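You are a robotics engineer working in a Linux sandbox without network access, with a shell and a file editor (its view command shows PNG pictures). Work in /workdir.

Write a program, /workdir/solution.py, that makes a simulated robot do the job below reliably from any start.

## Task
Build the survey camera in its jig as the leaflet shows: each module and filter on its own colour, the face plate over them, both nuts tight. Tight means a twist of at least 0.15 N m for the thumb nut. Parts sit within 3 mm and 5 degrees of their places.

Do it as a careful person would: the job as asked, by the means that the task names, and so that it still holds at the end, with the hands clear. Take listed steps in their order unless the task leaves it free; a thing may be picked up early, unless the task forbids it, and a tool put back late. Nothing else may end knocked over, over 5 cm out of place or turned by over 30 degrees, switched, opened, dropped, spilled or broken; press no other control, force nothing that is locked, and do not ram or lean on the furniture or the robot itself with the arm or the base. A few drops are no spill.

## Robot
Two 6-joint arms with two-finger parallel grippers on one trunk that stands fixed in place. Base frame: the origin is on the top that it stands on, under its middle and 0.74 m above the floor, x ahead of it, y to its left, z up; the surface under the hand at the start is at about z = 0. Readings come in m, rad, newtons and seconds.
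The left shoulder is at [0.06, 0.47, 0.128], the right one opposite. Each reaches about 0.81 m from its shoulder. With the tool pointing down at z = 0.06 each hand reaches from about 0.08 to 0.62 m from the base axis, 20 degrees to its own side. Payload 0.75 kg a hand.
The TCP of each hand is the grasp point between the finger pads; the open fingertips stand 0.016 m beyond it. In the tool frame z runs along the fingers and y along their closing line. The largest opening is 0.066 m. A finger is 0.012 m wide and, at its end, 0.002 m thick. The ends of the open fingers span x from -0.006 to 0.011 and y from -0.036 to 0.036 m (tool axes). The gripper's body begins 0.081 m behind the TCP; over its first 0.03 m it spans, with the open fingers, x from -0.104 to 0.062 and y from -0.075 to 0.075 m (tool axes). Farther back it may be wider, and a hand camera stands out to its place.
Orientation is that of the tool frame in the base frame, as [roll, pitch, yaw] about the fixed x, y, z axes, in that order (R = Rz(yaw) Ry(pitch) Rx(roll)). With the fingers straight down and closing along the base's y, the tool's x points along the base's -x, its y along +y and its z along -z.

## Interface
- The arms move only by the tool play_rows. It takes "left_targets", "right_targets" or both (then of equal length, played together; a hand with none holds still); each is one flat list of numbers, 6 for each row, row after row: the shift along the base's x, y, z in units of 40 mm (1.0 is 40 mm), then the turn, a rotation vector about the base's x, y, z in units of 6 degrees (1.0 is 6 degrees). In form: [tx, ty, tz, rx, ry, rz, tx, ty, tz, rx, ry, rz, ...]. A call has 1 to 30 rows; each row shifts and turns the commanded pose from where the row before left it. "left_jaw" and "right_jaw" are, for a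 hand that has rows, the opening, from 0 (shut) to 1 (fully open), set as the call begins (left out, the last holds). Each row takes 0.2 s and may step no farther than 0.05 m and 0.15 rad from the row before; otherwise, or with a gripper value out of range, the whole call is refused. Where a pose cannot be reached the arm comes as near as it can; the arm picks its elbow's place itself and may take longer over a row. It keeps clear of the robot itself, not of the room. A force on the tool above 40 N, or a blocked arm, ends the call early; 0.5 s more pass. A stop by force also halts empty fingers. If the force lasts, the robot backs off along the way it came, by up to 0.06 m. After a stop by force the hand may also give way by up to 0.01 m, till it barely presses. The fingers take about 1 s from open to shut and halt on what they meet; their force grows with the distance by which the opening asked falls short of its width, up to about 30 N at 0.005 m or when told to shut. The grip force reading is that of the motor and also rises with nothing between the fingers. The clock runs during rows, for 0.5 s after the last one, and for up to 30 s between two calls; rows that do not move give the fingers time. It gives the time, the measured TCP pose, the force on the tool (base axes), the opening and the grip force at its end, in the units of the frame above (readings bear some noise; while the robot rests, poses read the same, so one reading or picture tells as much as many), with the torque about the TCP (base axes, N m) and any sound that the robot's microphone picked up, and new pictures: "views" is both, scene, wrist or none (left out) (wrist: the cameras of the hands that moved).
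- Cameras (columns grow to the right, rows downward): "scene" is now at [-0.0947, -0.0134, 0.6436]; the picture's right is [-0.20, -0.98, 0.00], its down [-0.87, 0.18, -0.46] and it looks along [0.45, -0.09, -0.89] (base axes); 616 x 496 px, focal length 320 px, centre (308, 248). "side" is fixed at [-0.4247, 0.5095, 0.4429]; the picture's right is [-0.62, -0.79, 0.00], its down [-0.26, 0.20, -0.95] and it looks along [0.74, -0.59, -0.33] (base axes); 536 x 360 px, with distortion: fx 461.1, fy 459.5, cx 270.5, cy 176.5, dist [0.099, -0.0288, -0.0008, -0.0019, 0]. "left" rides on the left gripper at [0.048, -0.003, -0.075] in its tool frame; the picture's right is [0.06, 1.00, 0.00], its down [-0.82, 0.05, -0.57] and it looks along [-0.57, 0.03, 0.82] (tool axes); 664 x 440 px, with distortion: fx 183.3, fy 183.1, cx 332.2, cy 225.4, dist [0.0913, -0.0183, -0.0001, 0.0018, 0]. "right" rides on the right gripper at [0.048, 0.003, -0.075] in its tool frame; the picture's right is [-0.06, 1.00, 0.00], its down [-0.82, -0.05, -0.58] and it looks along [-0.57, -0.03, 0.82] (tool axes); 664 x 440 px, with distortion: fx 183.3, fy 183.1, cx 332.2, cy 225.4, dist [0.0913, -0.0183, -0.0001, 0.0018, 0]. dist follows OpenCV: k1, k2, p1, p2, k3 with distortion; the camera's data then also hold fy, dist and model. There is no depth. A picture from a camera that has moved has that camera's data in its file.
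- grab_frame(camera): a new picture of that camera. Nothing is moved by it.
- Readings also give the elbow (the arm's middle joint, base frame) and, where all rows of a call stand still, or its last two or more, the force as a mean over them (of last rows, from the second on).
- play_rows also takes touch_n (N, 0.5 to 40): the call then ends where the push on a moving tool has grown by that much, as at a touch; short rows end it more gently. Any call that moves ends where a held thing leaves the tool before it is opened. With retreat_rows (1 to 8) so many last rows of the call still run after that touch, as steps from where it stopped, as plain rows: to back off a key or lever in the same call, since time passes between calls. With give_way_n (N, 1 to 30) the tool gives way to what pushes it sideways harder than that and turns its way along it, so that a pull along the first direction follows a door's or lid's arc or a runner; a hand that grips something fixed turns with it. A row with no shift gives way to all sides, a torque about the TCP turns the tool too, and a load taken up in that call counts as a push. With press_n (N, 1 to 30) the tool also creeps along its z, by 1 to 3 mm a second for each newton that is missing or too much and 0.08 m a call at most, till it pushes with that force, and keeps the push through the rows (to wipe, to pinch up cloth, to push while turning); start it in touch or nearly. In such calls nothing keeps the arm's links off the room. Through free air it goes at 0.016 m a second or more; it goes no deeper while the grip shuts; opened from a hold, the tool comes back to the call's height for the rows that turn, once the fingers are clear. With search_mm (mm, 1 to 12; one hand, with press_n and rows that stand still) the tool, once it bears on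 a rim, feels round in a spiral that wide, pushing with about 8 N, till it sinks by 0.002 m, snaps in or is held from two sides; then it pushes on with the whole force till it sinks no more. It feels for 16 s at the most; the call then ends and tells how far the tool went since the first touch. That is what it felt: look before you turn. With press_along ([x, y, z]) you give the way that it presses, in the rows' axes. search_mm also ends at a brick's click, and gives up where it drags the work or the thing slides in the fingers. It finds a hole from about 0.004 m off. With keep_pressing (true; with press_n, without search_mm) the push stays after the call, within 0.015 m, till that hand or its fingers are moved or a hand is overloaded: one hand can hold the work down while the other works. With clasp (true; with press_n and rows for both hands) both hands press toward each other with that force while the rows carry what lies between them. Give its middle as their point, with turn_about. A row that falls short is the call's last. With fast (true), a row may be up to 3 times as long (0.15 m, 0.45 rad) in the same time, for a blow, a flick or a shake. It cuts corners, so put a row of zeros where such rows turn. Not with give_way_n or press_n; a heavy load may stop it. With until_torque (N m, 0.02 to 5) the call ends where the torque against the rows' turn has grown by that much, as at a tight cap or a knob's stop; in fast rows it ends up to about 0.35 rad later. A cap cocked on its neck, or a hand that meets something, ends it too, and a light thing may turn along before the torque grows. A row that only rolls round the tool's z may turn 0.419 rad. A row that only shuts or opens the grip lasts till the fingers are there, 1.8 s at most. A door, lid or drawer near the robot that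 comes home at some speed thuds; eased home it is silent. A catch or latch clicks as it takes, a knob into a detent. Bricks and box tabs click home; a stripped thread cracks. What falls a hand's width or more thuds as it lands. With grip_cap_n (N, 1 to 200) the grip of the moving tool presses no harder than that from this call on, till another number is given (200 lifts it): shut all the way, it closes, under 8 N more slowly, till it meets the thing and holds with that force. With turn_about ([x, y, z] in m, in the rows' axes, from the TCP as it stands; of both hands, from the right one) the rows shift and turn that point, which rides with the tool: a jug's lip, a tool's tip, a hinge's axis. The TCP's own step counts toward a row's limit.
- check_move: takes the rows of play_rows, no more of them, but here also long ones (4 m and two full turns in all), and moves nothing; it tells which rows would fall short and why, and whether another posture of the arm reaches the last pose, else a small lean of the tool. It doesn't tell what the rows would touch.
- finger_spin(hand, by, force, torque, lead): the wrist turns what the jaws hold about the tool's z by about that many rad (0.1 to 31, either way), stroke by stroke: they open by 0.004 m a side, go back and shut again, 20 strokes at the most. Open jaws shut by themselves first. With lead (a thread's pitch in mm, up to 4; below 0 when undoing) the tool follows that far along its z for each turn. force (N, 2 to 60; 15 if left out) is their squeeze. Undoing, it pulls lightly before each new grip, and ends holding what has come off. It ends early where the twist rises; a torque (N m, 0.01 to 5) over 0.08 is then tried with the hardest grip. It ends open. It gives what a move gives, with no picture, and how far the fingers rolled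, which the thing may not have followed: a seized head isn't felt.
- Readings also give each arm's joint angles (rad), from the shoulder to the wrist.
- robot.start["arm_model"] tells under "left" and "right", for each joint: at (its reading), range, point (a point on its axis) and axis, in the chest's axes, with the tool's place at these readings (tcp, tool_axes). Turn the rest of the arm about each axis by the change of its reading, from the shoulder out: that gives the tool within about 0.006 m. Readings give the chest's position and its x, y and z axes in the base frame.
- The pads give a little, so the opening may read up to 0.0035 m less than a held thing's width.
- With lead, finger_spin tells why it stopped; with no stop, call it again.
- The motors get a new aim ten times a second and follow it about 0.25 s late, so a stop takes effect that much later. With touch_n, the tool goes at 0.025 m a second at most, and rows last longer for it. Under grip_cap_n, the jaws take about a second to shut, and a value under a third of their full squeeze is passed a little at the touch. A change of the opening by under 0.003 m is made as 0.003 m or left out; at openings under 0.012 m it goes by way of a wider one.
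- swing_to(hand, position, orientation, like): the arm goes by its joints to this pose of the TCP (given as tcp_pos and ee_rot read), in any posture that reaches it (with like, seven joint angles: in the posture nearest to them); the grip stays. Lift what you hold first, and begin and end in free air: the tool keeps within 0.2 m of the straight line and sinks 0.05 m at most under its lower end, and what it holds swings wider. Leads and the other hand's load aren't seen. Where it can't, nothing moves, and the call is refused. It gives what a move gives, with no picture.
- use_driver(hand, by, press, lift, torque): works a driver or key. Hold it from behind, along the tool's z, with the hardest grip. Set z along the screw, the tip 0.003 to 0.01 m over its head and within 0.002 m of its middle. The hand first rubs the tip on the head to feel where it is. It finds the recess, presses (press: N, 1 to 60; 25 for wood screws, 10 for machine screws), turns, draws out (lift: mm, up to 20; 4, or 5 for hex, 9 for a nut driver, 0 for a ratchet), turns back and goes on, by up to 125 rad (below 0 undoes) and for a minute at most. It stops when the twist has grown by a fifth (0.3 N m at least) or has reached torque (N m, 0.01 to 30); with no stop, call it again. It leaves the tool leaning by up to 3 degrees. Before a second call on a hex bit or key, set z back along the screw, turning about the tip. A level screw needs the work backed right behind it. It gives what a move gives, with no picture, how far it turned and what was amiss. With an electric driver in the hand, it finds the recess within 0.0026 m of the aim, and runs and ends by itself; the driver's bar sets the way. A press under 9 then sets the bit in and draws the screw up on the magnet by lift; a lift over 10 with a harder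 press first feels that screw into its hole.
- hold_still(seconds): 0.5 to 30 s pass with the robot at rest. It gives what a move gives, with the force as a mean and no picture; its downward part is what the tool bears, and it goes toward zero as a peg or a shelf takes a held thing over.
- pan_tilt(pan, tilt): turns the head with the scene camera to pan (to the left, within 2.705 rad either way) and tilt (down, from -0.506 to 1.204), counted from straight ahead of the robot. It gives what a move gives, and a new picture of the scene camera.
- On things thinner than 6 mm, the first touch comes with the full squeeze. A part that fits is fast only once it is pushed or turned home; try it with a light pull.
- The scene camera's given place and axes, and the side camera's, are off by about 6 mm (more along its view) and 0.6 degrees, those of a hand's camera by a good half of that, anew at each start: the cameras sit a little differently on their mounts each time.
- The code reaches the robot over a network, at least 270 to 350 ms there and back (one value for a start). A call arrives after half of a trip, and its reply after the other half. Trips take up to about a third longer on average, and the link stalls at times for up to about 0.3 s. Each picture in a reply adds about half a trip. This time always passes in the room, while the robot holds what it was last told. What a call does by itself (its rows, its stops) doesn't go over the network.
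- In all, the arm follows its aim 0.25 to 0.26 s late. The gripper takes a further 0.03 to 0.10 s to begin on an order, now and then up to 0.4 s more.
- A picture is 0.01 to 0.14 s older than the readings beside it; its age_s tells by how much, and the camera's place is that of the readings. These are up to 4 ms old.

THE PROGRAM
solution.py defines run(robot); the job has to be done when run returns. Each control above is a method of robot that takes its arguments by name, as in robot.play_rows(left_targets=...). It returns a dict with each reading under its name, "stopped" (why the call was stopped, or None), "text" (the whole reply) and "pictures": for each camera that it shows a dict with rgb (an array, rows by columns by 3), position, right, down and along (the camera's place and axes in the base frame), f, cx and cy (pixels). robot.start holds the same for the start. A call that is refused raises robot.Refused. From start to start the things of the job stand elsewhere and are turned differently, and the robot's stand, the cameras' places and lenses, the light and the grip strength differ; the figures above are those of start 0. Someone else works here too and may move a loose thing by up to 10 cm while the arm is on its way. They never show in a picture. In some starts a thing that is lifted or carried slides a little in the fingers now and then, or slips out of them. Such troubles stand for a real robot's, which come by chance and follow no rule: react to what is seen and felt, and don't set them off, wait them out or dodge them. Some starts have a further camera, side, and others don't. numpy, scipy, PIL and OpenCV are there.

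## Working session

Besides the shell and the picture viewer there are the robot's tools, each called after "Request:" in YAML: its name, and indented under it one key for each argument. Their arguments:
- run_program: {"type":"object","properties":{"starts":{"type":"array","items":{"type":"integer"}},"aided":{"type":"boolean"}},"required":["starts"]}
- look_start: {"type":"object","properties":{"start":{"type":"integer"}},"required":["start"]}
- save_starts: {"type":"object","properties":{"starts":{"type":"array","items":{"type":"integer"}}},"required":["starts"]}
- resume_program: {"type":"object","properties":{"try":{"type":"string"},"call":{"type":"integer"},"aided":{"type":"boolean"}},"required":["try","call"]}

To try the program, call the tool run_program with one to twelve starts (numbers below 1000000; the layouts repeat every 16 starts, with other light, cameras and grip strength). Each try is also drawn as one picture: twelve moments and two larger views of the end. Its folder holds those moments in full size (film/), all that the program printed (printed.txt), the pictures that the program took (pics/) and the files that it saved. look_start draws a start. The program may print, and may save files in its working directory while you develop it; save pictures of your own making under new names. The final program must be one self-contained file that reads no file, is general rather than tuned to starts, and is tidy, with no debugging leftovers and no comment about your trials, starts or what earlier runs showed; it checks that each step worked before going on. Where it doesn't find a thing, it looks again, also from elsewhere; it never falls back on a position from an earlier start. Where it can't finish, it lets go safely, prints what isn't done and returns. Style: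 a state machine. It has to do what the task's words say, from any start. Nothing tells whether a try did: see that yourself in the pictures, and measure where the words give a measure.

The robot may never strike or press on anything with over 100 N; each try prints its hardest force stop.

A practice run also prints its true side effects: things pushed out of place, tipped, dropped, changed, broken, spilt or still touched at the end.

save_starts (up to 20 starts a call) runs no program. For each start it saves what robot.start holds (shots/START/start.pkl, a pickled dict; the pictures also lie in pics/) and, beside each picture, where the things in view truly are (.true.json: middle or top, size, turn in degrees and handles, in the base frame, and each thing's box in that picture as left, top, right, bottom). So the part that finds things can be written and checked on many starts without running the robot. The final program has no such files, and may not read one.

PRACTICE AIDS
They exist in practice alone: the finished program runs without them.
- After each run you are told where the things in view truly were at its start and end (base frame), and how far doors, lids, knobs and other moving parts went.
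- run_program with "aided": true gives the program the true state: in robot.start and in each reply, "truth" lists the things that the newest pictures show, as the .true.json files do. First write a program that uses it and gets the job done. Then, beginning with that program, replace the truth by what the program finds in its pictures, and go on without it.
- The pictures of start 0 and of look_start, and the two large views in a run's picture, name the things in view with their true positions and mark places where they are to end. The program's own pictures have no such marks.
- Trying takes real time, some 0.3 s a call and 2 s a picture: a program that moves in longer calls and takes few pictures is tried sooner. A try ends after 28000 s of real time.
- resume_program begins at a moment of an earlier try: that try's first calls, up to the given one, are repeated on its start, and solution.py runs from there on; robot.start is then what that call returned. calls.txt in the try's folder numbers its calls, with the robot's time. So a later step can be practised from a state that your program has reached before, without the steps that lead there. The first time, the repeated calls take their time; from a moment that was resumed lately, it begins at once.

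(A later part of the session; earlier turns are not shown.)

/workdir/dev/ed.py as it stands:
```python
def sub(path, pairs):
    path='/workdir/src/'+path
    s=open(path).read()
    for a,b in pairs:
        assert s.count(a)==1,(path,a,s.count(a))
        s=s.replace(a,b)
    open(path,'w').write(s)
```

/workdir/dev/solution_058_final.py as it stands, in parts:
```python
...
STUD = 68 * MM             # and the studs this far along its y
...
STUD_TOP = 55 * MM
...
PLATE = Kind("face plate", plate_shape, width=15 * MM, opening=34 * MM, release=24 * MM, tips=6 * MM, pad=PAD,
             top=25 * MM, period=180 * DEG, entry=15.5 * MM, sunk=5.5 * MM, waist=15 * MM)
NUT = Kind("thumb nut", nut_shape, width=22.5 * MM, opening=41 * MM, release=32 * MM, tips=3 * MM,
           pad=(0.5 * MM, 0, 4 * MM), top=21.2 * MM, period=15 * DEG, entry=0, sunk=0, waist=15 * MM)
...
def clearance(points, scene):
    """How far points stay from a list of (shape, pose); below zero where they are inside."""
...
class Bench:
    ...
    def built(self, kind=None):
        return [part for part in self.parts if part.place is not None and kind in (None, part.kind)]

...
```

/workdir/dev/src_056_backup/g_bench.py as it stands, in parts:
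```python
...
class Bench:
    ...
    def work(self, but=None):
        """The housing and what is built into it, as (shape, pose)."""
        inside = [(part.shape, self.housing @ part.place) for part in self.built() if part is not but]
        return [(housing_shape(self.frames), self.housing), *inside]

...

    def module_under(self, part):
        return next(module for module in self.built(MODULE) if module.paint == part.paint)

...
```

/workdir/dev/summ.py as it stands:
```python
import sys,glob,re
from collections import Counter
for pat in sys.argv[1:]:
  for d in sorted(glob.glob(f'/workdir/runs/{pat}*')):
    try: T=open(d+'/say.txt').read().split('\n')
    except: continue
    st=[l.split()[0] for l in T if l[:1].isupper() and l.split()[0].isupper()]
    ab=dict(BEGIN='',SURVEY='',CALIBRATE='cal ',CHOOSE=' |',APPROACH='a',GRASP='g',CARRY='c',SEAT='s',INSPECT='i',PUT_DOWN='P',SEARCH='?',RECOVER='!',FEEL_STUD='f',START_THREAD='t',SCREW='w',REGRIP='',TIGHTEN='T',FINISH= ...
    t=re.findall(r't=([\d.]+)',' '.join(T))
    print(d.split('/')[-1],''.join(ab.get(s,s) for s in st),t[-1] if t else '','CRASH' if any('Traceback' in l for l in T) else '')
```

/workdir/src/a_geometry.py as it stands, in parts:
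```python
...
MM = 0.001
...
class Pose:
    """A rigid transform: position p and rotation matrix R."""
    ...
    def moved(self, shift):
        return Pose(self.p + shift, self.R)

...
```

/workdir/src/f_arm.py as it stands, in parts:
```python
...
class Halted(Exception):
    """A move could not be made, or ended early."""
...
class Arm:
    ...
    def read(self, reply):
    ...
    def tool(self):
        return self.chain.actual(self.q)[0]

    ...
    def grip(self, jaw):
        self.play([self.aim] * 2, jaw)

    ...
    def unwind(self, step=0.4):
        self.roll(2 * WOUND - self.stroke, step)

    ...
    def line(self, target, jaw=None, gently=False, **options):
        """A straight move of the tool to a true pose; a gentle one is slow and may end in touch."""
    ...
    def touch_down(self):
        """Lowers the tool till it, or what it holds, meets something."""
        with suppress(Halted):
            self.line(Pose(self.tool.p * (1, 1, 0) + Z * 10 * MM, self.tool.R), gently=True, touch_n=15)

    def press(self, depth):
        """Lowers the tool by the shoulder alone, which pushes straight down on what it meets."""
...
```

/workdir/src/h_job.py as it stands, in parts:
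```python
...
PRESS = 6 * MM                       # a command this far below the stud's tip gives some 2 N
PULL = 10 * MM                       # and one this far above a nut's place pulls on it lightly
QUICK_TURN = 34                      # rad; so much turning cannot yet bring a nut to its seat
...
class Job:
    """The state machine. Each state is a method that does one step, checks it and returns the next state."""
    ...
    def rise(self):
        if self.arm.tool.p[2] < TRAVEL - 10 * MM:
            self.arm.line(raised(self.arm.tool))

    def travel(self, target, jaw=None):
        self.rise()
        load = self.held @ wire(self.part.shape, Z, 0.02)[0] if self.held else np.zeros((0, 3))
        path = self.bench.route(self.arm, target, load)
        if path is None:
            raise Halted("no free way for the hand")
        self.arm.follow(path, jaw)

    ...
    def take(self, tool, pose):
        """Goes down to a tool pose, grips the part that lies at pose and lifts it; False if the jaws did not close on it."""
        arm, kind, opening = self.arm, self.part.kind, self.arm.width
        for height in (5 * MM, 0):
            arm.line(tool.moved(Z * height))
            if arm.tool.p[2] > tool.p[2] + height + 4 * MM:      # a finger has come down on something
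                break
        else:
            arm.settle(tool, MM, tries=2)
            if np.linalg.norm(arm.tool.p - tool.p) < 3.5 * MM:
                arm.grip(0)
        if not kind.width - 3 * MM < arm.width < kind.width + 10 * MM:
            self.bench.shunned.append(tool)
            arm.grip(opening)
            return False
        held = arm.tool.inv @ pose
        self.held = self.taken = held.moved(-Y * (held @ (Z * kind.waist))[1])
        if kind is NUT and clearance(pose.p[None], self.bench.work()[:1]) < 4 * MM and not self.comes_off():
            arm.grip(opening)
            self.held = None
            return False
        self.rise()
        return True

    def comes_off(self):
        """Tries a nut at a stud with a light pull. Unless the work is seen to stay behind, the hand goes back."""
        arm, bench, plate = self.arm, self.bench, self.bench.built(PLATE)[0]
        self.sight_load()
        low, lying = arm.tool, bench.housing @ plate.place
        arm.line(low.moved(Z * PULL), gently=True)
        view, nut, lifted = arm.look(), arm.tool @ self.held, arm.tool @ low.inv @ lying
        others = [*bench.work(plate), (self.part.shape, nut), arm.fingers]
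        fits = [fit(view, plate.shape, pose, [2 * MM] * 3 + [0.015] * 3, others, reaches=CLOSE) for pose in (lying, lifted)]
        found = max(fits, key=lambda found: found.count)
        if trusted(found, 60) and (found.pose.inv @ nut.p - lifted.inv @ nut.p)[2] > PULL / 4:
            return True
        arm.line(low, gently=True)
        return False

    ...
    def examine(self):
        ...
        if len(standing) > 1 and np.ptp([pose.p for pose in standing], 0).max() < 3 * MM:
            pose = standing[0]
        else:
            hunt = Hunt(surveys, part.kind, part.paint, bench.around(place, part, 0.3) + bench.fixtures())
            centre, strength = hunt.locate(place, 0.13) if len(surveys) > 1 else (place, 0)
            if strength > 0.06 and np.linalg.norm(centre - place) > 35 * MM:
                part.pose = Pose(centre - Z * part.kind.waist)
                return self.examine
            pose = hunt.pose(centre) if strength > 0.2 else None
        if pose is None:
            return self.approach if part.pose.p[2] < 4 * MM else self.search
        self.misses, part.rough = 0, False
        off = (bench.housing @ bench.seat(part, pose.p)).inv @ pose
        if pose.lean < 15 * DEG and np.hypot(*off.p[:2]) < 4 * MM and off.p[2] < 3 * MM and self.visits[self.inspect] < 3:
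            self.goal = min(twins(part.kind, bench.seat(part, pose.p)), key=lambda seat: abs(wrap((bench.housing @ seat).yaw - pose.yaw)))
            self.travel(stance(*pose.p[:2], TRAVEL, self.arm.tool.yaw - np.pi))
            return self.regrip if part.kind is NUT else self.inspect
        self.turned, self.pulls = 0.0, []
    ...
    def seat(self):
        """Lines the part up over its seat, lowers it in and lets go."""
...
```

Request:
run_program:
  starts: [161,162,163,164,165,166]
  aided: true

```text
start 161: the program ran to its end; ended at 599 s after 263 calls; force stops 0; side effects: none; picture: runs/063_start161/film.png
truly, at the start (base frame, m): blue camera module middle [0.282, 0.289, 0.02], turned -112.0 degrees; blue lens filter middle [0.182, -0.06, 0.009], turned -144.0 degrees; green camera module middle [0.436, 0.458, 0.02], turned 170.0 degrees; green lens filter middle [0.342, -0.006, 0.009], turned 97.0 degrees; red camera module middle [0.286, 0.539, 0.02], turned 32.0 degrees; red lens filter middle [0.387, 0.077, 0.009], turned 31.0 degrees; purple camera module middle [0.443, 0.302, 0.02], turned -71.0 degrees; purple lens filter middle [0.28, -0.009, 0.009], turned -164.0 degrees; face plate middle [0.186, -0.289, 0.013], turned -124.0 degrees; thumb nut middle [0.33, 0.357, 0.011], turned -5.0 degrees; thumb nut middle [0.075, 0.11, 0.011], turned 58.0 degrees; tablet computer middle [0.663, -0.4, 0.004], turned -86.0 degrees; camera housing middle [0.288, 0.12, 0.032], turned -90.0 degrees; power bank middle [0.663, -0.72, 0.008], turned -94.0 degrees; torch middle [0.663, 0.64, 0.022], turned -94.0 degrees
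truly, at the end (base frame, m): blue camera module middle [0.282, 0.289, 0.02], turned -112.0 degrees; blue lens filter middle [0.182, -0.06, 0.009], turned -144.0 degrees; green camera module middle [0.436, 0.458, 0.02], turned 170.0 degrees; green lens filter middle [0.342, -0.006, 0.009], turned 97.0 degrees; red camera module middle [0.286, 0.539, 0.02], turned 32.0 degrees; red lens filter middle [0.387, 0.077, 0.009], turned 31.0 degrees; purple camera module middle [0.443, 0.302, 0.02], turned -71.0 degrees; purple lens filter middle [0.28, -0.009, 0.009], turned -164.0 degrees; face plate middle [0.288, 0.12, 0.058], turned 89.0 degrees; thumb nut middle [0.289, 0.188, 0.06], turned 113.0 degrees; thumb nut middle [0.287, 0.052, 0.06], turned -94.0 degrees; camera housing middle [0.288, 0.12, 0.032], turned -91.0 degrees; tablet computer middle [0.663, -0.4, 0.004], turned -86.0 degrees; torch middle [0.663, 0.64, 0.022], turned -94.0 degrees
The survey camera is built and both nuts are tight.
visits to trouble states: {}

start 162: the program ran to its end; ended at 719 s after 299 calls; force stops 0; side effects: none; picture: runs/063_start162/film.png
truly, at the start (base frame, m): blue camera module middle [0.389, -0.177, 0.02], turned -180.0 degrees; blue lens filter middle [0.087, -0.054, 0.009], turned -117.0 degrees; green camera module middle [0.443, -0.027, 0.02], turned 53.0 degrees; green lens filter middle [0.375, -0.082, 0.009], turned 19.0 degrees; red camera module middle [0.146, 0.199, 0.02], turned 179.0 degrees; red lens filter middle [0.296, 0.109, 0.009], turned 138.0 degrees; purple camera module middle [0.102, 0.296, 0.02], turned 86.0 degrees; purple lens filter middle [0.286, -0.323, 0.009], turned -177.0 degrees; face plate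 middle [0.36, -0.431, 0.013], turned 175.0 degrees; thumb nut middle [0.454, 0.182, 0.011], turned 117.0 degrees; thumb nut middle [0.391, 0.194, 0.011], turned 36.0 degrees; camera housing middle [0.288, -0.08, 0.032], turned -90.0 degrees; leaflet middle [0.653, -0.136, 0.133], turned -90.0 degrees
truly, at the end (base frame, m): blue camera module middle [0.389, -0.177, 0.02], turned -180.0 degrees; blue lens filter middle [0.087, -0.054, 0.009], turned -117.0 degrees; green camera module middle [0.443, -0.027, 0.02], turned 53.0 degrees; green lens filter middle [0.375, -0.082, 0.009], turned 19.0 degrees; red camera module middle [0.146, 0.199, 0.02], turned 179.0 degrees; red lens filter middle [0.296, 0.109, 0.009], turned 138.0 degrees; purple camera module middle [0.102, 0.296, 0.02], turned 86.0 degrees; purple lens filter middle [0.286, -0.323, 0.009], turned -177.0 degrees; face plate middle [0.288, -0.079, 0.058], turned -91.0 degrees; thumb nut middle [0.287, -0.148, 0.06], turned -152.0 degrees; thumb nut middle [0.289, -0.012, 0.06], turned 141.0 degrees; torch middle [0.663, 0.44, 0.022], turned -94.0 degrees; camera housing middle [0.288, -0.08, 0.032], turned -91.0 degrees; tablet computer middle [0.663, -0.6, 0.004], turned -86.0 degrees
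The survey camera is built and both nuts are tight.
visits to trouble states: {'search': 1, 'put_down': 1}

start 163: the program ran to its end; ended at 657 s after 276 calls; force stops 0; side effects: none; picture: runs/063_start163/film.png
truly, at the start (base frame, m): blue camera module middle [0.321, 0.125, 0.02], turned 97.0 degrees; blue lens filter middle [0.178, -0.217, 0.009], turned -143.0 degrees; green camera module middle [0.148, 0.2, 0.02], turned 159.0 degrees; green lens filter middle [0.292, -0.401, 0.009], turned 71.0 degrees; red camera module middle [0.177, 0.303, 0.02], turned -96.0 degrees; red lens filter middle [0.056, -0.242, 0.009], turned -126.0 degrees; purple camera module middle [0.441, 0.027, 0.02], turned -62.0 degrees; purple lens filter middle [0.15, 0.052, 0.009], turned -58.0 degrees; face plate middle [0.417, -0.094, 0.013], turned -96.0 degrees; thumb nut middle [0.389, 0.296, 0.011], turned 85.0 degrees; thumb nut middle [0.121, 0.106, 0.011], turned 131.0 degrees; camera housing middle [0.288, -0.08, 0.032], turned -90.0 degrees; torch middle [0.663, 0.44, 0.022], turned -94.0 degrees; leaflet middle [0.66, -0.125, 0.133], turned -95.0 degrees
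truly, at the end (base frame, m): blue camera module middle [0.321, 0.125, 0.02], turned 97.0 degrees; blue lens filter middle [0.178, -0.217, 0.009], turned -143.0 degrees; green camera module middle [0.148, 0.2, 0.02], turned 159.0 degrees; green lens filter middle [0.292, -0.401, 0.009], turned 71.0 degrees; red camera module middle [0.177, 0.303, 0.02], turned -96.0 degrees; red lens filter middle [0.056, -0.242, 0.009], turned -126.0 degrees; purple camera module middle [0.441, 0.027, 0.02], turned -62.0 degrees; purple lens filter middle [0.15, 0.052, 0.009], turned -58.0 degrees; face plate middle [0.288, -0.08, 0.058], turned -91.0 degrees; thumb nut middle [0.289, -0.012, 0.06], turned 40.0 degrees; thumb nut middle [0.287, -0.148, 0.06], turned -165.0 degrees; torch middle [0.663, 0.44, 0.022], turned -94.0 degrees; camera housing middle [0.288, -0.08, 0.032], turned -91.0 degrees
The survey camera is built and both nuts are tight.
visits to trouble states: {'search': 1, 'put_down': 1}

start 164: the program ran to its end; ended at 657 s after 268 calls; force stops 0; side effects: none; picture: runs/063_start164/film.png
truly, at the start (base frame, m): blue camera module middle [0.136, 0.086, 0.02], turned -6.0 degrees; blue lens filter middle [0.402, -0.002, 0.009], turned 34.0 degrees; green camera module middle [0.237, 0.265, 0.02], turned -104.0 degrees; green lens filter middle [0.458, -0.156, 0.009], turned 167.0 degrees; red camera module middle [0.321, 0.255, 0.02], turned 106.0 degrees; red lens filter middle [0.441, 0.071, 0.009], turned -166.0 degrees; purple camera module middle [0.233, 0.421, 0.02], turned -101.0 degrees; purple lens filter middle [0.311, -0.143, 0.009], turned 89.0 degrees; face plate middle [0.253, -0.362, 0.013], turned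 11.0 degrees; thumb nut middle [0.284, 0.202, 0.011], turned 61.0 degrees; thumb nut middle [0.158, 0.188, 0.011], turned 167.0 degrees; camera housing middle [0.288, 0.02, 0.032], turned -90.0 degrees; leaflet middle [0.626, -0.002, 0.133], turned -84.0 degrees
truly, at the end (base frame, m): blue camera module middle [0.078, 0.06, 0.02], turned -8.0 degrees; blue lens filter middle [0.402, -0.002, 0.009], turned 34.0 degrees; green camera module middle [0.237, 0.265, 0.02], turned -104.0 degrees; green lens filter middle [0.458, -0.156, 0.009], turned 167.0 degrees; red camera module middle [0.321, 0.255, 0.02], turned 106.0 degrees; red lens filter middle [0.441, 0.071, 0.009], turned -166.0 degrees; purple camera module middle [0.233, 0.421, 0.02], turned -101.0 degrees; purple lens filter middle [0.311, -0.143, 0.009], turned 89.0 degrees; face plate middle [0.287, 0.021, 0.058], turned 90.0 degrees; thumb nut middle [0.288, 0.088, 0.06], turned -134.0 degrees; thumb nut middle [0.287, -0.048, 0.06], turned -83.0 degrees; torch middle [0.663, 0.54, 0.022], turned -94.0 degrees; tablet computer middle [0.663, -0.5, 0.004], turned -86.0 degrees
The survey camera is built and both nuts are tight.
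visits to trouble states: {'put_down': 1}

start 165: the program ran to its end; ended at 690 s after 282 calls; force stops 0; side effects: none; picture: runs/063_start165/film.png
truly, at the start (base frame, m): blue camera module middle [0.363, 0.36, 0.02], turned 113.0 degrees; blue lens filter middle [0.413, 0.098, 0.009], turned 66.0 degrees; green camera module middle [0.16, 0.114, 0.02], turned 74.0 degrees; green lens filter middle [0.406, -0.001, 0.009], turned -77.0 degrees; red camera module middle [0.482, 0.187, 0.02], turned 77.0 degrees; red lens filter middle [0.483, -0.063, 0.009], turned 88.0 degrees; purple camera module middle [0.233, 0.367, 0.02], turned 84.0 degrees; purple lens filter middle [0.241, -0.143, 0.009], turned 166.0 degrees; face plate middle [0.198, -0.272, 0.013], turned 162.0 degrees; thumb nut middle [0.386, 0.204, 0.011], turned -79.0 degrees; thumb nut middle [0.274, 0.229, 0.011], turned 57.0 degrees; tablet computer middle [0.663, -0.5, 0.004], turned -86.0 degrees; camera housing middle [0.288, 0.02, 0.032], turned -90.0 degrees
truly, at the end (base frame, m): blue camera module middle [0.363, 0.36, 0.02], turned 113.0 degrees; blue lens filter middle [0.413, 0.098, 0.009], turned 66.0 degrees; green camera module middle [0.16, 0.114, 0.02], turned 74.0 degrees; green lens filter middle [0.406, -0.001, 0.009], turned -77.0 degrees; red camera module middle [0.482, 0.187, 0.02], turned 77.0 degrees; red lens filter middle [0.483, -0.063, 0.009], turned 88.0 degrees; purple camera module middle [0.233, 0.367, 0.02], turned 84.0 degrees; purple lens filter middle [0.241, -0.143, 0.009], turned 166.0 degrees; face plate middle [0.287, 0.021, 0.058], turned -90.0 degrees; thumb nut middle [0.287, -0.047, 0.06], turned 126.0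 degrees; thumb nut middle [0.287, 0.089, 0.06], turned -26.0 degrees; torch middle [0.663, 0.54, 0.022], turned -94.0 degrees; tablet computer middle [0.663, -0.5, 0.004], turned -86.0 degrees
The survey camera is built and both nuts are tight.
visits to trouble states: {'put_down': 1}

start 166: the program ran to its end; ended at 814 s after 372 calls; force stops 0; side effects: none; picture: runs/063_start166/film.png
truly, at the start (base frame, m): blue camera module middle [0.486, 0.225, 0.02], turned 162.0 degrees; blue lens filter middle [0.368, -0.097, 0.009], turned -158.0 degrees; green camera module middle [0.355, 0.137, 0.02], turned 52.0 degrees; green lens filter middle [0.305, -0.22, 0.009], turned -17.0 degrees; red camera module middle [0.38, 0.304, 0.02], turned -179.0 degrees; red lens filter middle [0.417, 0.053, 0.009], turned -30.0 degrees; purple camera module middle [0.145, 0.163, 0.02], turned -171.0 degrees; purple lens filter middle [0.255, -0.121, 0.009], turned -148.0 degrees; face plate middle [0.176, -0.318, 0.013], turned -37.0 degrees; thumb nut middle [0.278, 0.199, 0.011], turned 101.0 degrees; thumb nut middle [0.193, 0.371, 0.011], turned 164.0 degrees; camera housing middle [0.288, 0.02, 0.032], turned -90.0 degrees; leaflet middle [0.637, -0.118, 0.133], turned -99.0 degrees
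truly, at the end (base frame, m): blue camera module middle [0.486, 0.225, 0.02], turned 162.0 degrees; blue lens filter middle [0.368, -0.097, 0.009], turned -158.0 degrees; green camera module middle [0.355, 0.137, 0.02], turned 52.0 degrees; green lens filter middle [0.305, -0.22, 0.009], turned -17.0 degrees; red camera module middle [0.38, 0.304, 0.02], turned -179.0 degrees; red lens filter middle [0.417, 0.053, 0.009], turned -30.0 degrees; purple camera module middle [0.145, 0.163, 0.02], turned -171.0 degrees; purple lens filter middle [0.255, -0.121, 0.009], turned -148.0 degrees; face plate middle [0.287, 0.02, 0.058], turned -90.0 degrees; thumb nut middle [0.287, -0.048, 0.06], turned -114.0 degrees; thumb nut middle [0.287, 0.088, 0.06], turned 30.0 degrees; torch middle [0.663, 0.54, 0.022], turned -94.0 degrees; tablet computer middle [0.663, -0.5, 0.004], turned -86.0 degrees
The survey camera is built and both nuts are tight.
visits to trouble states: {'back_off': 1, 'put_down': 3, 'search': 1}
```

```bash
cd /workdir && for d in runs/063_*; do echo $d; grep -E "PULL (gap|says)| chunk " $d/say.txt | cut -c1-200 | paste - - - | sed 's/  */ /g'; done; python dev/summ.py 063
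```

```text
runs/063_start161
 chunk -0.76 0.03	 PULL gap [(np.float64(0.6), 134, 0.8), (np.float64(0.6), 134, 0.8)] rise 4.0 truth [([0.286, 0.121, 0.062], 3)]	 PULL says caught tool z -0.4
 chunk -1.07 0.01	 PULL gap [(np.float64(1.9), 163, 0.5), (np.float64(0.0), 232, 0.72)] rise 7.2 truth [([0.287, 0.121, 0.066], 1)]	 PULL says caught tool z 0.1
runs/063_start162
 chunk -0.15 0.05	 PULL gap [(np.float64(9.8), 187, 0.78), (np.float64(9.7), 187, 0.78)] rise 9.6 truth [([0.289, -0.079, 0.059], 0)]	 PULL says free tool z 9.6
 chunk -0.71 0.02	 PULL gap [(np.float64(0.1), 157, 0.77), (np.float64(0.1), 158, 0.77)] rise 6.5 truth [([0.288, -0.079, 0.064], 1)]	 PULL says caught tool z -0.3
 chunk -0.16 0.05	 PULL gap [(np.float64(7.7), 207, 0.72), (np.float64(3.7), 133, 0.49)] rise 8.0 truth [([0.288, -0.079, 0.059], 0)]	 PULL says free tool z 8.1
 chunk -0.04 0.04	 PULL gap [(np.float64(9.7), 211, 0.74), (np.float64(-0.7), 59, 0.22)] rise 9.8 truth [([0.288, -0.079, 0.059], 0)]	 PULL says free tool z 9.7
 chunk -0.92 0.03	 PULL gap [(np.float64(-0.0), 188, 0.72), (np.float64(-0.0), 189, 0.72)] rise 5.7 truth [([0.288, -0.079, 0.063], 1)]	 PULL says caught tool z 3.7
runs/063_start163
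 chunk -1.24 0.1	 PULL gap [(np.float64(5.4), 87, 0.34), (np.float64(0.0), 194, 0.77)] rise 9.5 truth [([0.288, -0.08, 0.067], 1)]	 PULL says caught tool z 4.1
 chunk -1.44 0.05	 PULL gap [(np.float64(1.7), 132, 0.48), (np.float64(0.0), 189, 0.72)] rise 6.0 truth [([0.288, -0.08, 0.063], 1)]	 PULL says caught tool z 0.8
runs/063_start164
 chunk 0.04 0.07	 PULL gap [(np.float64(8.1), 161, 0.77), (np.float64(8.1), 162, 0.77)] rise 7.9 truth [([0.289, 0.021, 0.059], 0)]	 PULL says free tool z 7.9
 chunk -0.15 -0.01	 PULL gap [(np.float64(0.0), 145, 0.77), (np.float64(0.0), 145, 0.77)] rise 4.6 truth [([0.287, 0.021, 0.063], 1)]	 PULL says caught tool z 0.6
 chunk -0.09 0.03	 PULL gap [(np.float64(9.9), 195, 0.7), (np.float64(4.2), 49, 0.18)] rise 10.0 truth [([0.287, 0.021, 0.059], 0)]	 PULL says free tool z 9.9
 chunk 0.00 0.07	 PULL gap [(np.float64(9.6), 191, 0.68), (np.float64(6.0), 63, 0.24)] rise 9.5 truth [([0.287, 0.021, 0.059], 0)]	 PULL says free tool z 9.4
 chunk -0.71 0.06	 PULL gap [(np.float64(0.0), 174, 0.68), (np.float64(0.0), 175, 0.69)] rise 4.2 truth [([0.287, 0.02, 0.061], 1)]	 PULL says caught tool z -0.2
runs/063_start165
 chunk 0.11 0.05	 PULL gap [(np.float64(7.7), 206, 0.82), (np.float64(7.6), 206, 0.82)] rise 7.5 truth [([0.288, 0.021, 0.059], 0)]	 PULL says free tool z 7.5
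 chunk -1.09 0.07	 PULL gap [(np.float64(-0.0), 183, 0.78), (np.float64(-0.0), 183, 0.78)] rise 5.4 truth [([0.287, 0.021, 0.062], 2)]	 PULL says caught tool z -0.2
 chunk -0.17 0.02	 PULL gap [(np.float64(7.6), 211, 0.74), (np.float64(3.1), 70, 0.25)] rise 7.7 truth [([0.288, 0.02, 0.059], 0)]	 PULL says free tool z 7.8
 chunk -0.37 0.07	 PULL gap [(np.float64(0.0), 183, 0.66), (np.float64(0.0), 192, 0.7)] rise 4.8 truth [([0.287, 0.021, 0.063], 0)]	 PULL says caught tool z -0.1
runs/063_start166
 chunk 0.21 0.03	 PULL gap [(np.float64(10.1), 171, 0.76), (np.float64(10.1), 172, 0.76)] rise 10.1 truth [([0.288, 0.02, 0.059], 0)]	 PULL says free tool z 10.0
 chunk -0.62 0.05	 PULL gap [(np.float64(-0.1), 152, 0.78), (np.float64(-0.1), 152, 0.78)] rise 4.5 truth [([0.287, 0.021, 0.062], 1)]	 PULL says caught tool z 1.0
 chunk -1.06 0.03	 PULL gap [(np.float64(-0.0), 188, 0.71), (np.float64(-0.0), 188, 0.71)] rise 5.4 truth [([0.288, 0.02, 0.063], 1)]	 PULL says caught tool z 1.2
063_start161 cal  |agcsi |agctwwwwwwwTT |agctwwwwwwTwwT | DONE 593.5 
063_start162 cal  |aga?eagcsi |agcPagcttwwwwwwTT |agctttwwwwwwT | DONE 713.3 
063_start163 cal  |aga?eagcsi |agcPagctwwwwwwwT |agctwwwwwwTwT | DONE 651.5 
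063_start164 cal  |agcsi |agcPagcttwwwwwwT |agctttwwwwwwT | DONE 651.5 
063_start165 cal  |agcsi |agcPagcttwwwwwwwT |agcttwwwwwTwwwT | DONE 684.1 
063_start166 cal  |agcsbsi |agcPaga?eagcPagcttwwwwwwTTT |agcPagctwwwwwwwT | DONE 808.6 
```

```bash
cd /workdir && cat > /tmp/e.py <<'E'
import sys; sys.path.insert(0,'dev')
from ed import sub
sub('h_job.py',[
('PULL = 10 * MM   ','PULL = 7 * MM    '),
('[2] > PULL / 4:','[2] > 0.3 * PULL:'),
('''        arm.line(low, gently=True)
        return False''','''        arm.line(low.moved(-Z * PRESS / 2), gently=True)
        return False'''),
])
E
python /tmp/e.py
cat > dev/x_pull2.py <<'E'

_choose = Job.choose
def choose(self):
    loose = self.bench.loose
    self.bench.loose = lambda kind=None: [p for p in loose(kind) if p.kind in (PLATE, NUT)]
    try: return _choose(self)
    finally: del self.bench.loose
Job.choose = choose

# first nut: taken for a fallen one while it is on its thread; second nut: the job is given up with it in the hand
_rg, _st = Job.regrip, Job.start_thread
def regrip(self):
    if self.visits[self.regrip] == 2 and not self.visits[self.retrieve]:
        self.arm.grip(NUT.opening); self.held = None; self.arm.unwind(); self.rise()
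        self.part.pose = (self.bench.housing @ self.goal).moved(-Z * 2 * MM)
        return self.retrieve
    return _rg(self)
Job.regrip = regrip
def start_thread(self):
    if self.bench.built(NUT):
        def fail(self): raise Halted('no room')
        Job.put_down = fail
        self.travel(self.arm.tool.moved(Y * 0.1 * np.sign(self.arm.chain.shoulder[1]))); self.trouble = 'test'
        return self.give_up
    return _st(self)
Job.start_thread = start_thread
E
./build.sh dev/x_pull2.py
```

```text
2106 solution.py
```

Request:
run_program:
  starts: [161,163,165]
  aided: true

```text
start 161: the program ran to its end; ended at 389 s after 154 calls; force stops 6, the hardest at 45 N; side effects: survey housing was pushed out of place; picture: runs/064_start161/film.png
truly, at the start (base frame, m): blue camera module middle [0.282, 0.289, 0.02], turned -112.0 degrees; blue lens filter middle [0.182, -0.06, 0.009], turned -144.0 degrees; green camera module middle [0.436, 0.458, 0.02], turned 170.0 degrees; green lens filter middle [0.342, -0.006, 0.009], turned 97.0 degrees; red camera module middle [0.286, 0.539, 0.02], turned 32.0 degrees; red lens filter middle [0.387, 0.077, 0.009], turned 31.0 degrees; purple camera module middle [0.443, 0.302, 0.02], turned -71.0 degrees; purple lens filter middle [0.28, -0.009, 0.009], turned -164.0 degrees; face plate middle [0.186, -0.289, 0.013], turned -124.0 degrees; thumb nut middle [0.33, 0.357, 0.011], turned -5.0 degrees; thumb nut middle [0.075, 0.11, 0.011], turned 58.0 degrees; tablet computer middle [0.663, -0.4, 0.004], turned -86.0 degrees; camera housing middle [0.288, 0.12, 0.032], turned -90.0 degrees; power bank middle [0.663, -0.72, 0.008], turned -94.0 degrees; torch middle [0.663, 0.64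, 0.022], turned -94.0 degrees
truly, at the end (base frame, m): blue camera module middle [0.282, 0.289, 0.02], turned -112.0 degrees; blue lens filter middle [0.182, -0.06, 0.009], turned -144.0 degrees; green camera module middle [0.436, 0.458, 0.02], turned 170.0 degrees; green lens filter middle [0.358, -0.011, 0.009], turned 89.0 degrees; red camera module middle [0.286, 0.539, 0.02], turned 32.0 degrees; red lens filter middle [0.387, 0.077, 0.009], turned 31.0 degrees; purple camera module middle [0.443, 0.302, 0.02], turned -71.0 degrees; purple lens filter middle [0.332, 0.001, 0.009], turned 172.0 degrees; face plate middle [0.34, -0.038, 0.065], turned 19.0 degrees; thumb nut middle [0.33, 0.357, 0.011], turned -5.0 degrees; thumb nut middle [0.277, -0.06, 0.059], turned 171.0 degrees; tablet computer middle [0.663, -0.4, 0.004], turned -86.0 degrees; torch middle [0.663, 0.64, 0.022], turned -94.0 degrees
Stopped: 'recover' was tried too often. Not done: red camera module, green camera module, blue camera module, purple camera module, red lens filter, green lens filter, blue lens filter, purple lens filter, gold thumb nut, gold thumb nut
The left hand could not get clear: the arm fell short
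visits to trouble states: {'retrieve': 2, 'put_down': 6, 'recover': 4}

start 163: the program ran to its end; ended at 474 s after 193 calls; force stops 0; side effects: none; picture: runs/064_start163/film.png
truly, at the start (base frame, m): blue camera module middle [0.321, 0.125, 0.02], turned 97.0 degrees; blue lens filter middle [0.178, -0.217, 0.009], turned -143.0 degrees; green camera module middle [0.148, 0.2, 0.02], turned 159.0 degrees; green lens filter middle [0.292, -0.401, 0.009], turned 71.0 degrees; red camera module middle [0.177, 0.303, 0.02], turned -96.0 degrees; red lens filter middle [0.056, -0.242, 0.009], turned -126.0 degrees; purple camera module middle [0.441, 0.027, 0.02], turned -62.0 degrees; purple lens filter middle [0.15, 0.052, 0.009], turned -58.0 degrees; face plate middle [0.417, -0.094, 0.013], turned -96.0 degrees; thumb nut middle [0.389, 0.296, 0.011], turned 85.0 degrees; thumb nut middle [0.121, 0.106, 0.011], turned 131.0 degrees; camera housing middle [0.288, -0.08, 0.032], turned -90.0 degrees; torch middle [0.663, 0.44, 0.022], turned -94.0 degrees; leaflet middle [0.66, -0.125, 0.133], turned -95.0 degrees
truly, at the end (base frame, m): blue camera module middle [0.321, 0.125, 0.02], turned 97.0 degrees; blue lens filter middle [0.178, -0.217, 0.009], turned -143.0 degrees; green camera module middle [0.148, 0.2, 0.02], turned 159.0 degrees; green lens filter middle [0.292, -0.401, 0.009], turned 71.0 degrees; red camera module middle [0.177, 0.303, 0.02], turned -96.0 degrees; red lens filter middle [0.056, -0.242, 0.009], turned -126.0 degrees; purple camera module middle [0.441, 0.027, 0.02], turned -62.0 degrees; purple lens filter middle [0.15, 0.052, 0.009], turned -58.0 degrees; face plate middle [0.289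, -0.079, 0.059], turned -90.0 degrees; thumb nut middle [0.289, 0.088, 0.011], turned 164.0 degrees; thumb nut middle [0.288, -0.148, 0.06], turned 24.0 degrees; torch middle [0.663, 0.44, 0.022], turned -94.0 degrees; camera housing middle [0.288, -0.08, 0.032], turned -90.0 degrees
Stopped: test. Not done: red camera module, green camera module, blue camera module, purple camera module, red lens filter, green lens filter, blue lens filter, purple lens filter, gold thumb nut
visits to trouble states: {'put_down': 1, 'retrieve': 1}

start 165: the program ran to its end; ended at 516 s after 209 calls; force stops 0; side effects: none; picture: runs/064_start165/film.png
truly, at the start (base frame, m): blue camera module middle [0.363, 0.36, 0.02], turned 113.0 degrees; blue lens filter middle [0.413, 0.098, 0.009], turned 66.0 degrees; green camera module middle [0.16, 0.114, 0.02], turned 74.0 degrees; green lens filter middle [0.406, -0.001, 0.009], turned -77.0 degrees; red camera module middle [0.482, 0.187, 0.02], turned 77.0 degrees; red lens filter middle [0.483, -0.063, 0.009], turned 88.0 degrees; purple camera module middle [0.233, 0.367, 0.02], turned 84.0 degrees; purple lens filter middle [0.241, -0.143, 0.009], turned 166.0 degrees; face plate middle [0.198, -0.272, 0.013], turned 162.0 degrees; thumb nut middle [0.386, 0.204, 0.011], turned -79.0 degrees; thumb nut middle [0.274, 0.229, 0.011], turned 57.0 degrees; tablet computer middle [0.663, -0.5, 0.004], turned -86.0 degrees; camera housing middle [0.288, 0.02, 0.032], turned -90.0 degrees
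truly, at the end (base frame, m): blue camera module middle [0.363, 0.36, 0.02], turned 113.0 degrees; blue lens filter middle [0.413, 0.098, 0.009], turned 66.0 degrees; green camera module middle [0.16, 0.114, 0.02], turned 74.0 degrees; green lens filter middle [0.406, -0.001, 0.009], turned -77.0 degrees; red camera module middle [0.482, 0.187, 0.02], turned 77.0 degrees; red lens filter middle [0.483, -0.063, 0.009], turned 88.0 degrees; purple camera module middle [0.233, 0.367, 0.02], turned 84.0 degrees; purple lens filter middle [0.241, -0.143, 0.009], turned 166.0 degrees; face plate middle [0.288, 0.021, 0.059], turned -91.0 degrees; thumb nut middle [0.287, -0.048, 0.06], turned -2.0 degrees; thumb nut middle [0.29, 0.186, 0.011], turned 176.0 degrees; torch middle [0.663, 0.54, 0.022], turned -94.0 degrees; tablet computer middle [0.663, -0.5, 0.004], turned -86.0 degrees
Stopped: test. Not done: red camera module, green camera module, blue camera module, purple camera module, red lens filter, green lens filter, blue lens filter, purple lens filter, gold thumb nut
visits to trouble states: {'put_down': 1, 'retrieve': 1}
```

```bash
cd /workdir && awk '/^RETRIEVE/{f=1} f' runs/064_start161/say.txt | cut -c1-230 | head -75; echo ......; for s in 163 165; do awk '/^RETRIEVE/{f=1} f' runs/064_start$s/say.txt | cut -c1-200 | head -20; awk '/^GIVE_UP/{f=1} f' runs/064_start$s/say.txt | cut -c1-260; done
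```

```text
RETRIEVE gold thumb nut left c82 t=217.3 cpu=9 
     rescue 0.4 ('left', array([282.7,  52.6,  78.3]), 'tilt', 0, 'to axis', 0)
   grip t=229.4 w=22.8 g=29.4 tz=0.01 q5=2.452 lag5=5  
   PULL begins
   look#23 c89 t=230.5 w=22.8 tool [283.1  52.9  77.6] truth [([330, 357, 11], -5.0, 0), ([287, 52, 64], 167.0, 0)]
     fit sight_held nut:gol 0.85 34 d [ 0.2  1.   0.2 -2.   0.3 -0. ] at [282.7  50.4  52.6] lean 0.1
     fit sight_work plate:bla 0.82 192 d [-0.4  0.5  0.8 -2.4  0.  10.7] at [282.8 117.9  46. ] lean 0.1
   look#24 c91 t=234.2 w=22.8 tool [283.3  54.   80.7] truth [([330, 357, 11], -5.0, 0), ([287, 53, 67], 167.0, 1)]
     fit comes_off plate:bla 0.83 196 d [  0.1   0.8   1.2 -19.2  -5.1  -2.5] at [282.9 118.7  47.2] lean 1.0
     fit comes_off plate:bla 0.83 196 d [ -0.1  -0.6  -2.5 -27.9  -4.4  -3.3] at [282.9 118.7  47.2] lean 1.0
   PULL says caught tool z -0.8
   grip t=238.4 w=40.7 g=0.0 tz=0.01 q5=2.455 lag5=2  
EXAMINE gold thumb nut left c93 t=238.4 cpu=10 
   look#25 c96 t=244.4 w=65.8 tool [251.    7.5 145.5] truth [([330, 357, 11], -5.0, 0), ([287, 52, 63], 166.0, 0)]
     slide nut:gol 0.87 [24. 22.  0.  0.]
     fit sight_loose nut:gol 0.00 0 d [0. 0. 0. 0. 0. 0.] at [306.2  71.4   0. ] lean 0.0
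   look#26 c98 t=251.5 w=65.8 tool [258.1  94.7 150.2] truth [([330, 357, 11], -5.0, 0), ([287, 52, 63], 166.0, 0)]
     slide nut:gol -inf [0. 0. 0. 0.]
     fit sight_loose nut:gol 0.00 0 d [0. 0. 0. 0. 0. 0.] at [282.2  49.4   0. ] lean 0.0
   look#27 c100 t=258.6 w=65.8 tool [331.5  53.2 148. ] truth [([330, 357, 11], -5.0, 0), ([287, 52, 63], 166.0, 0)]
     slide nut:gol -inf [0. 0. 0. 0.]
     fit sight_loose nut:gol 0.00 0 d [0. 0. 0. 0. 0. 0.] at [282.2  49.4   0. ] lean 0.0
     locate [282.2  49.3  67.3] [283.3  49.5  75. ] 0.84
     hunt (array([281.9,  51. ,  71.8]), 'lean', 140, 'clear', np.float64(1.6), array([1478., 1503.]))
RETRIEVE gold thumb nut left c100 t=258.6 cpu=14 
     rescue 14.2 ('left', array([287.3,  48.9,  79.5]), 'tilt', 32, 'to axis', 108)
   grip t=274.9 w=22.5 g=29.3 tz=0.04 q5=-2.559 lag5=-2  
PUT_DOWN gold thumb nut left c107 t=277.0 cpu=15 
   look#28 c110 t=288.9 w=21.4 tool [261.  -65.2  57.3] truth [([330, 357, 11], -5.0, 0), ([273, -61, 57], -154.0, 20)]
     fit sight_held nut:gol 0.22 4 d [-1.   1.9 -0.7 -0.2 -0.8  0.7] at [254.1 -64.6  45.9] lean 71.2
     slide nut:gol 0.91 [ 6.6  0.7 -8.8  0. ]
     fit sight_held nut:gol 0.15 4 d [ -9.8  -3.6  -0.1   4.   25.8 -23.2] at [245.3 -70.   46.5] lean 72.7
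     fit sight_held nut:gol 0.50 17 d [  -2.    -1.     8.1  111.6 -834.    12.5] at [259.7 -66.7  45.9] lean 23.1
   follow t=290.8 w=21.3 g=29.4 tz=-0.12 q5=-1.411 lag5=6 stopped in row 4 (left hand): the force on the tool passed its limit at 40 N (the readings are from after the stop); the commanded pose is now the measured one ['stops so f
RECOVER gold thumb nut left c111 t=290.8 cpu=18 stopped in row 4 (left hand): the force on the tool passed its limit at 40 N (the readings are from after the stop); the commanded pose is now the measured one
   follow t=293.1 w=21.3 g=28.8 tz=0.13 q5=-1.489 lag5=-2  ['stops so far: 1, the hardest at 40 N']
CARRY gold thumb nut left c113 t=294.2 cpu=18 
   look t=295.2 w=21.3 g=28.8 tz=0.11 q5=-1.487 lag5=-4  ['stops so far: 1, the hardest at 40 N']
   look#29 c114 t=295.2 w=21.3 tool [258.6 -63.5  89.4] truth [([330, 357, 11], -5.0, 0), ([270, -60, 89], -155.0, 19)]
     fit sight_held nut:gol 0.06 1 d [-0.4 -0.1 -0.  -0.   0.   0. ] at [252.3 -64.7  78.6] lean 71.4
     slide nut:gol 0.92 [  7.7   0.9 -10.4   0. ]
     fit sight_held nut:gol 0.00 0 d [ -1.6   2.5   1.   11.6  99.3 -79.6] at [251.1 -62.1  79.6] lean 77.0
     fit sight_held nut:gol 0.41 14 d [  -3.9   -0.7   12.   115.8 -784.3   -0.9] at [256.5 -64.4  80.2] lean 26.0
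PUT_DOWN gold thumb nut left c114 t=295.2 cpu=18 
   follow t=300.2 w=21.1 g=29.2 tz=-0.08 q5=-1.511 lag5=-8  ['stops so far: 1, the hardest at 40 N']
   follow t=302.1 w=21.1 g=29.2 tz=-0.05 q5=-1.536 lag5=-5  ['stops so far: 1, the hardest at 40 N']
   follow t=304.6 w=21.1 g=29.1 tz=0.28 q5=-1.441 lag5=8  ['stops so far: 1, the hardest at 40 N']
   look t=305.7 w=21.1 g=28.8 tz=0.23 q5=-1.440 lag5=7  ['stops so far: 1, the hardest at 40 N']
   look#30 c118 t=305.7 w=21.1 tool [260.9 -64.6  56.5] truth [([330, 357, 11], -5.0, 0), ([272, -61, 57], -155.0, 19)]
     fit sight_held nut:gol 0.17 2 d [ 2.2  0.3  0.3 -0.  -0.2  0.1] at [257.2 -65.4  46. ] lean 70.9
     slide nut:gol 0.94 [  7.8   0.9 -10.3   0. ]
     fit sight_held nut:gol 0.25 8 d [  -5.8   -1.7    7.5   59.4 -375.9   -0.1] at [249.2 -67.3  53.2] lean 49.1
     fit sight_held nut:gol 0.54 20 d [  -1.4   -1.7    9.1   75.8 -945.5   34.3] at [261.4 -66.4  44.5] lean 17.2
   follow t=307.9 w=21.1 g=29.3 tz=-0.1 q5=-1.421 lag5=4 stopped in row 5 (left hand): the force on the tool passed its limit at 41 N (the readings are from after the stop); the commanded pose is now the measured one ['stops so fa
RECOVER gold thumb nut left c119 t=307.9 cpu=21 stopped in row 5 (left hand): the force on the tool passed its limit at 41 N (the readings are from after the stop); the commanded pose is now the measured one
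   follow t=310.5 w=21.1 g=28.8 tz=0.09 q5=-1.501 lag5=-2  ['stops so far: 2, the hardest at 41 N']
CARRY gold thumb nut left c121 t=311.6 cpu=21 
   look t=312.7 w=21.1 g=29.2 tz=-0.04 q5=-1.495 lag5=-8  ['stops so far: 2, the hardest at 41 N']
   look#31 c122 t=312.7 w=21.1 tool [259.8 -64.4  96.5] truth [([330, 357, 11], -5.0, 0), ([271, -60, 97], -155.0, 18)]
     fit sight_held nut:gol 0.08 1 d [ 1.3  0.2  0.1  0.1 -0.1 -0.1] at [255.1 -65.4  85.9] lean 71.4
     slide nut:gol 0.92 [ 7.3  0.9 -8.2  0. ]
     fit sight_held nut:gol 0.56 19 d [   6.4    0.1   -4.9  136.7 -854.1   11.9] at [260.2 -65.5  80.9] lean 21.9
     fit sight_held nut:gol 0.71 29 d [    0.3    -1.1     7.9   138.9 -1070.5    46.2] at [261.5 -65.8  85.5] lean 10.1
PUT_DOWN gold thumb nut left c122 t=312.7 cpu=21 
   follow t=318.2 w=21.1 g=28.9 tz=0.12 q5=-1.509 lag5=-5  ['stops so far: 2, the hardest at 41 N']
   follow t=320.1 w=21.1 g=28.8 tz=-0.14 q5=-1.579 lag5=-2  ['stops so far: 2, the hardest at 41 N']
   follow t=323.0 w=21.1 g=29.1 tz=0.12 q5=-1.478 lag5=7  ['stops so far: 2, the hardest at 41 N']
   look t=324.0 w=21.1 g=29.0 tz=0.04 q5=-1.477 lag5=7  ['stops so far: 2, the hardest at 41 N']
   look#32 c126 t=324.0 w=21.1 tool [257.2 -63.3  57. ] truth [([330, 357, 11], -5.0, 0), ([269, -59, 57], -156.0, 17)]
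     fit sight_held nut:gol 0.68 26 d [ 0.  -0.  -0.  -0.8 -1.2  0.5] at [258.3 -64.7  45.9] lean 12.6
     slide nut:gol 0.93 [-1.1 -0.1  5.3  0. ]
     fit sight_held nut:gol 0.79 37 d [   1.9   -0.2   -0.4   -7.5 -108.9    3.9] at [260.2 -64.9  45.5] lean 7.3
     fit sight_held nut:gol 0.81 34 d [   4.4    0.5   -5.9   39.  -189.1   -0.2] at [261.5 -64.2  45.3] lean 2.2
   follow t=326.0 w=21.1 g=29.1 tz=-0.06 q5=-1.543 lag5=5 stopped in row 5 (left hand): the force on the tool passed its limit at 40 N (the readings are from after the stop); the commanded pose is now the measured one ['stops so f
RECOVER gold thumb nut left c127 t=326.0 cpu=24 stopped in row 5 (left hand): the force on the tool passed its limit at 40 N (the readings are from after the stop); the commanded pose is now the measured one
......
RETRIEVE gold thumb nut right c105 t=267.9 cpu=14 
     rescue 0.5 ('right', array([ 290.6, -151. ,   78.6]), 'tilt', 0, 'to axis', 0)
   grip t=276.3 w=22.6 g=25.2 tz=0.0 q5=-2.337 lag5=-13  
   PULL begins
   look#28 c110 t=277.3 w=22.6 tool [ 291.5 -151.3   78. ] truth [([389, 296, 11], 85.0, 0), ([289, -147, 63], 116.0, 0)]
     fit sight_held nut:gol 1.00 37 d [-1.   0.  -1.3  0.9 -1.1  0. ] at [ 292.9 -151.3   51.3] lean 0.4
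     fit sight_work plate:bla 0.65 158 d [-0.  -0.1 -0.1  0.2 -1.7 -0.1] at [293.7 -82.9  45.3] lean 0.2
   look#29 c112 t=280.9 w=22.6 tool [ 290.4 -151.6   80.9] truth [([389, 296, 11], 85.0, 0), ([288, -148, 66], 116.0, 1)]
     fit comes_off plate:bla 0.68 166 d [ -1.2  -0.6   1.7 -15.4   2.5   0.1] at [292.5 -83.5  47. ] lean 0.8
     fit comes_off plate:bla 0.68 166 d [  0.3  -0.2  -0.9 -10.7  -5.   -1.9] at [292.5 -83.5  47. ] lean 0.8
   PULL says caught tool z 0.0
   grip t=285.1 w=41.5 g=0.0 tz=-0.01 q5=-2.342 lag5=-4  
EXAMINE gold thumb nut right c114 t=285.1 cpu=14 
   look#30 c117 t=290.4 w=65.5 tool [ 342.8 -160.7  148.6] truth [([389, 296, 11], 85.0, 0), ([288, -148, 63], 115.0, 0)]
     slide nut:gol -inf [0. 0. 0. 0.]
     fit sight_loose nut:gol 0.00 0 d [0. 0. 0. 0. 0. 0.] at [ 293.9 -150.9    0. ] lean 0.0
   look#31 c119 t=297.6 w=65.5 tool [ 265.  -190.5  148.2] truth [([389, 296, 11], 85.0, 0), ([288, -148, 63], 115.0, 0)]
     slide nut:gol 0.96 [24. 22.  0.  0.]
     fit sight_loose nut:gol 0.00 0 d [0. 0. 0. 0. 0. 0.] at [ 317.9 -128.9    0. ] lean 0.0
   look#32 c121 t=304.5 w=65.5 tool [ 270.6 -105.6  149.1] truth [([389, 296, 11], 85.0, 0), ([288, -148, 63], 115.0, 0)]
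GIVE_UP gold thumb nut left c186 t=452.4 cpu=22 test
   grip t=466.5 w=41.3 g=0.0 tz=0.02 q5=2.141 lag5=-1  
RETRIEVE gold thumb nut right c102 t=275.1 cpu=14 
     rescue 0.4 ('right', array([283.9, -49.6,  78.9]), 'tilt', 0, 'to axis', 0)
   grip t=283.7 w=22.4 g=33.0 tz=0.02 q5=-2.344 lag5=-2  
   PULL begins
   look#27 c107 t=284.8 w=22.4 tool [284.2 -49.4  79.6] truth [([287, -48, 63], 96.0, 0), ([274, 229, 11], 57.0, 0)]
     fit sight_held nut:gol 0.97 34 d [-1.2 -0.4 -1.1 -0.3 -0.4  0. ] at [285.6 -49.1  51.9] lean 0.4
     fit sight_work plate:bla 0.71 277 d [-0.6  0.4  0.2  2.8  0.6 -6.1] at [286.4  19.7  45.8] lean 0.3
   look#28 c109 t=288.7 w=22.4 tool [283.5 -49.8  81.9] truth [([287, -48, 66], 96.0, 1), ([274, 229, 11], 57.0, 0)]
     fit comes_off plate:bla 0.70 265 d [ -0.8  -0.5   1.8  -5.7 -18.1   8.2] at [285.6  19.2  47.6] lean 0.9
     fit comes_off plate:bla 0.70 265 d [ -0.    0.1  -0.1   0.7 -17.9   6.8] at [285.6  19.2  47.6] lean 0.9
   PULL says caught tool z -0.2
   grip t=293.6 w=41.2 g=0.1 tz=0.02 q5=-2.347 lag5=-2  
EXAMINE gold thumb nut right c111 t=293.6 cpu=15 
   look#29 c114 t=299.5 w=66.0 tool [336.8 -51.1 147.2] truth [([288, -48, 63], 95.0, 0), ([274, 229, 11], 57.0, 0)]
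     slide nut:gol -inf [0. 0. 0. 0.]
     fit sight_loose nut:gol 0.00 0 d [0. 0. 0. 0. 0. 0.] at [287.  -48.7   0. ] lean 0.0
   look#30 c116 t=306.7 w=66.0 tool [262.3 -91.5 149.4] truth [([288, -48, 63], 95.0, 0), ([274, 229, 11], 57.0, 0)]
     slide nut:gol 0.88 [18. 22.  0.  0.]
     fit sight_loose nut:gol 0.00 0 d [0. 0. 0. 0. 0. 0.] at [305.  -26.7   0. ] lean 0.0
   look#31 c118 t=313.9 w=66.0 tool [255.9  -9.2 147.7] truth [([288, -48, 63], 95.0, 0), ([274, 229, 11], 57.0, 0)]
GIVE_UP gold thumb nut left c202 t=495.5 cpu=22 test
   follow t=507.4 w=22.4 g=32.7 tz=0.0 q5=1.882 lag5=-4 stopped in row 4 (left hand): the force on the tool changed by as much as was asked; the commanded pose now lies on the row's line, as far along as the tool got 
   grip t=509.2 w=40.8 g=0.1 tz=0.03 q5=1.882 lag5=-4  
```

```bash
cd /workdir && cat > /tmp/e.py <<'E'
import sys; sys.path.insert(0,'dev')
from ed import sub
sub('h_job.py',[
("        if kind is NUT and clearance(pose.p[None], self.bench.work()[:1]) < 4 * MM and not self.comes_off():",
 "        if kind is NUT and self.bench.off_studs(pose @ (Z * kind.waist)) < 22 * MM and not self.comes_off():"),
('''            pose = hunt.pose(centre) if strength > 0.2 else None
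''','''            if strength <= 0.2:
                pose = None
            elif part.kind is NUT and bench.off_studs(centre) < 9 * MM and self.visits[self.examine] % 3:
                pose = bench.housing @ bench.seat(part, centre)
            else:
                pose = hunt.pose(centre)
'''),
])
sub('g_bench.py',[
('''    def module_under(self, part):''','''    def off_studs(self, point):
        """How far a point lies from the head of a nut that stands on either stud."""
        return min(np.linalg.norm(self.housing @ (0, side * STUD, STUD_TOP + NUT.waist) - point) for side in (-1, 1))

    def module_under(self, part):'''),
])
sub('f_arm.py',[
('''        with suppress(Halted):
            self.line(Pose(self.tool.p * (1, 1, 0) + Z * 10 * MM, self.tool.R), gently=True, touch_n=15)
''','''        with suppress(Halted):
            self.line(self.tool.moved(-Z * 10 * MM), gently=True)      # takes up the friction, which reads as a force
            self.line(Pose(self.tool.p * (1, 1, 0) + Z * 10 * MM, self.tool.R), gently=True, touch_n=22)
'''),
])
E
python /tmp/e.py
python - <<'E'
s=open('/workdir/dev/x_pull2.py').read()
# also force the pose search (third visit) in the left-handed case
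s=s.replace("        return self.retrieve\n","        self.visits[self.examine] = 2\n        return self.retrieve\n")
open('/workdir/dev/x_pull2.py','w').write(s)
E
./build.sh dev/x_pull2.py
```

```text
2117 solution.py
```

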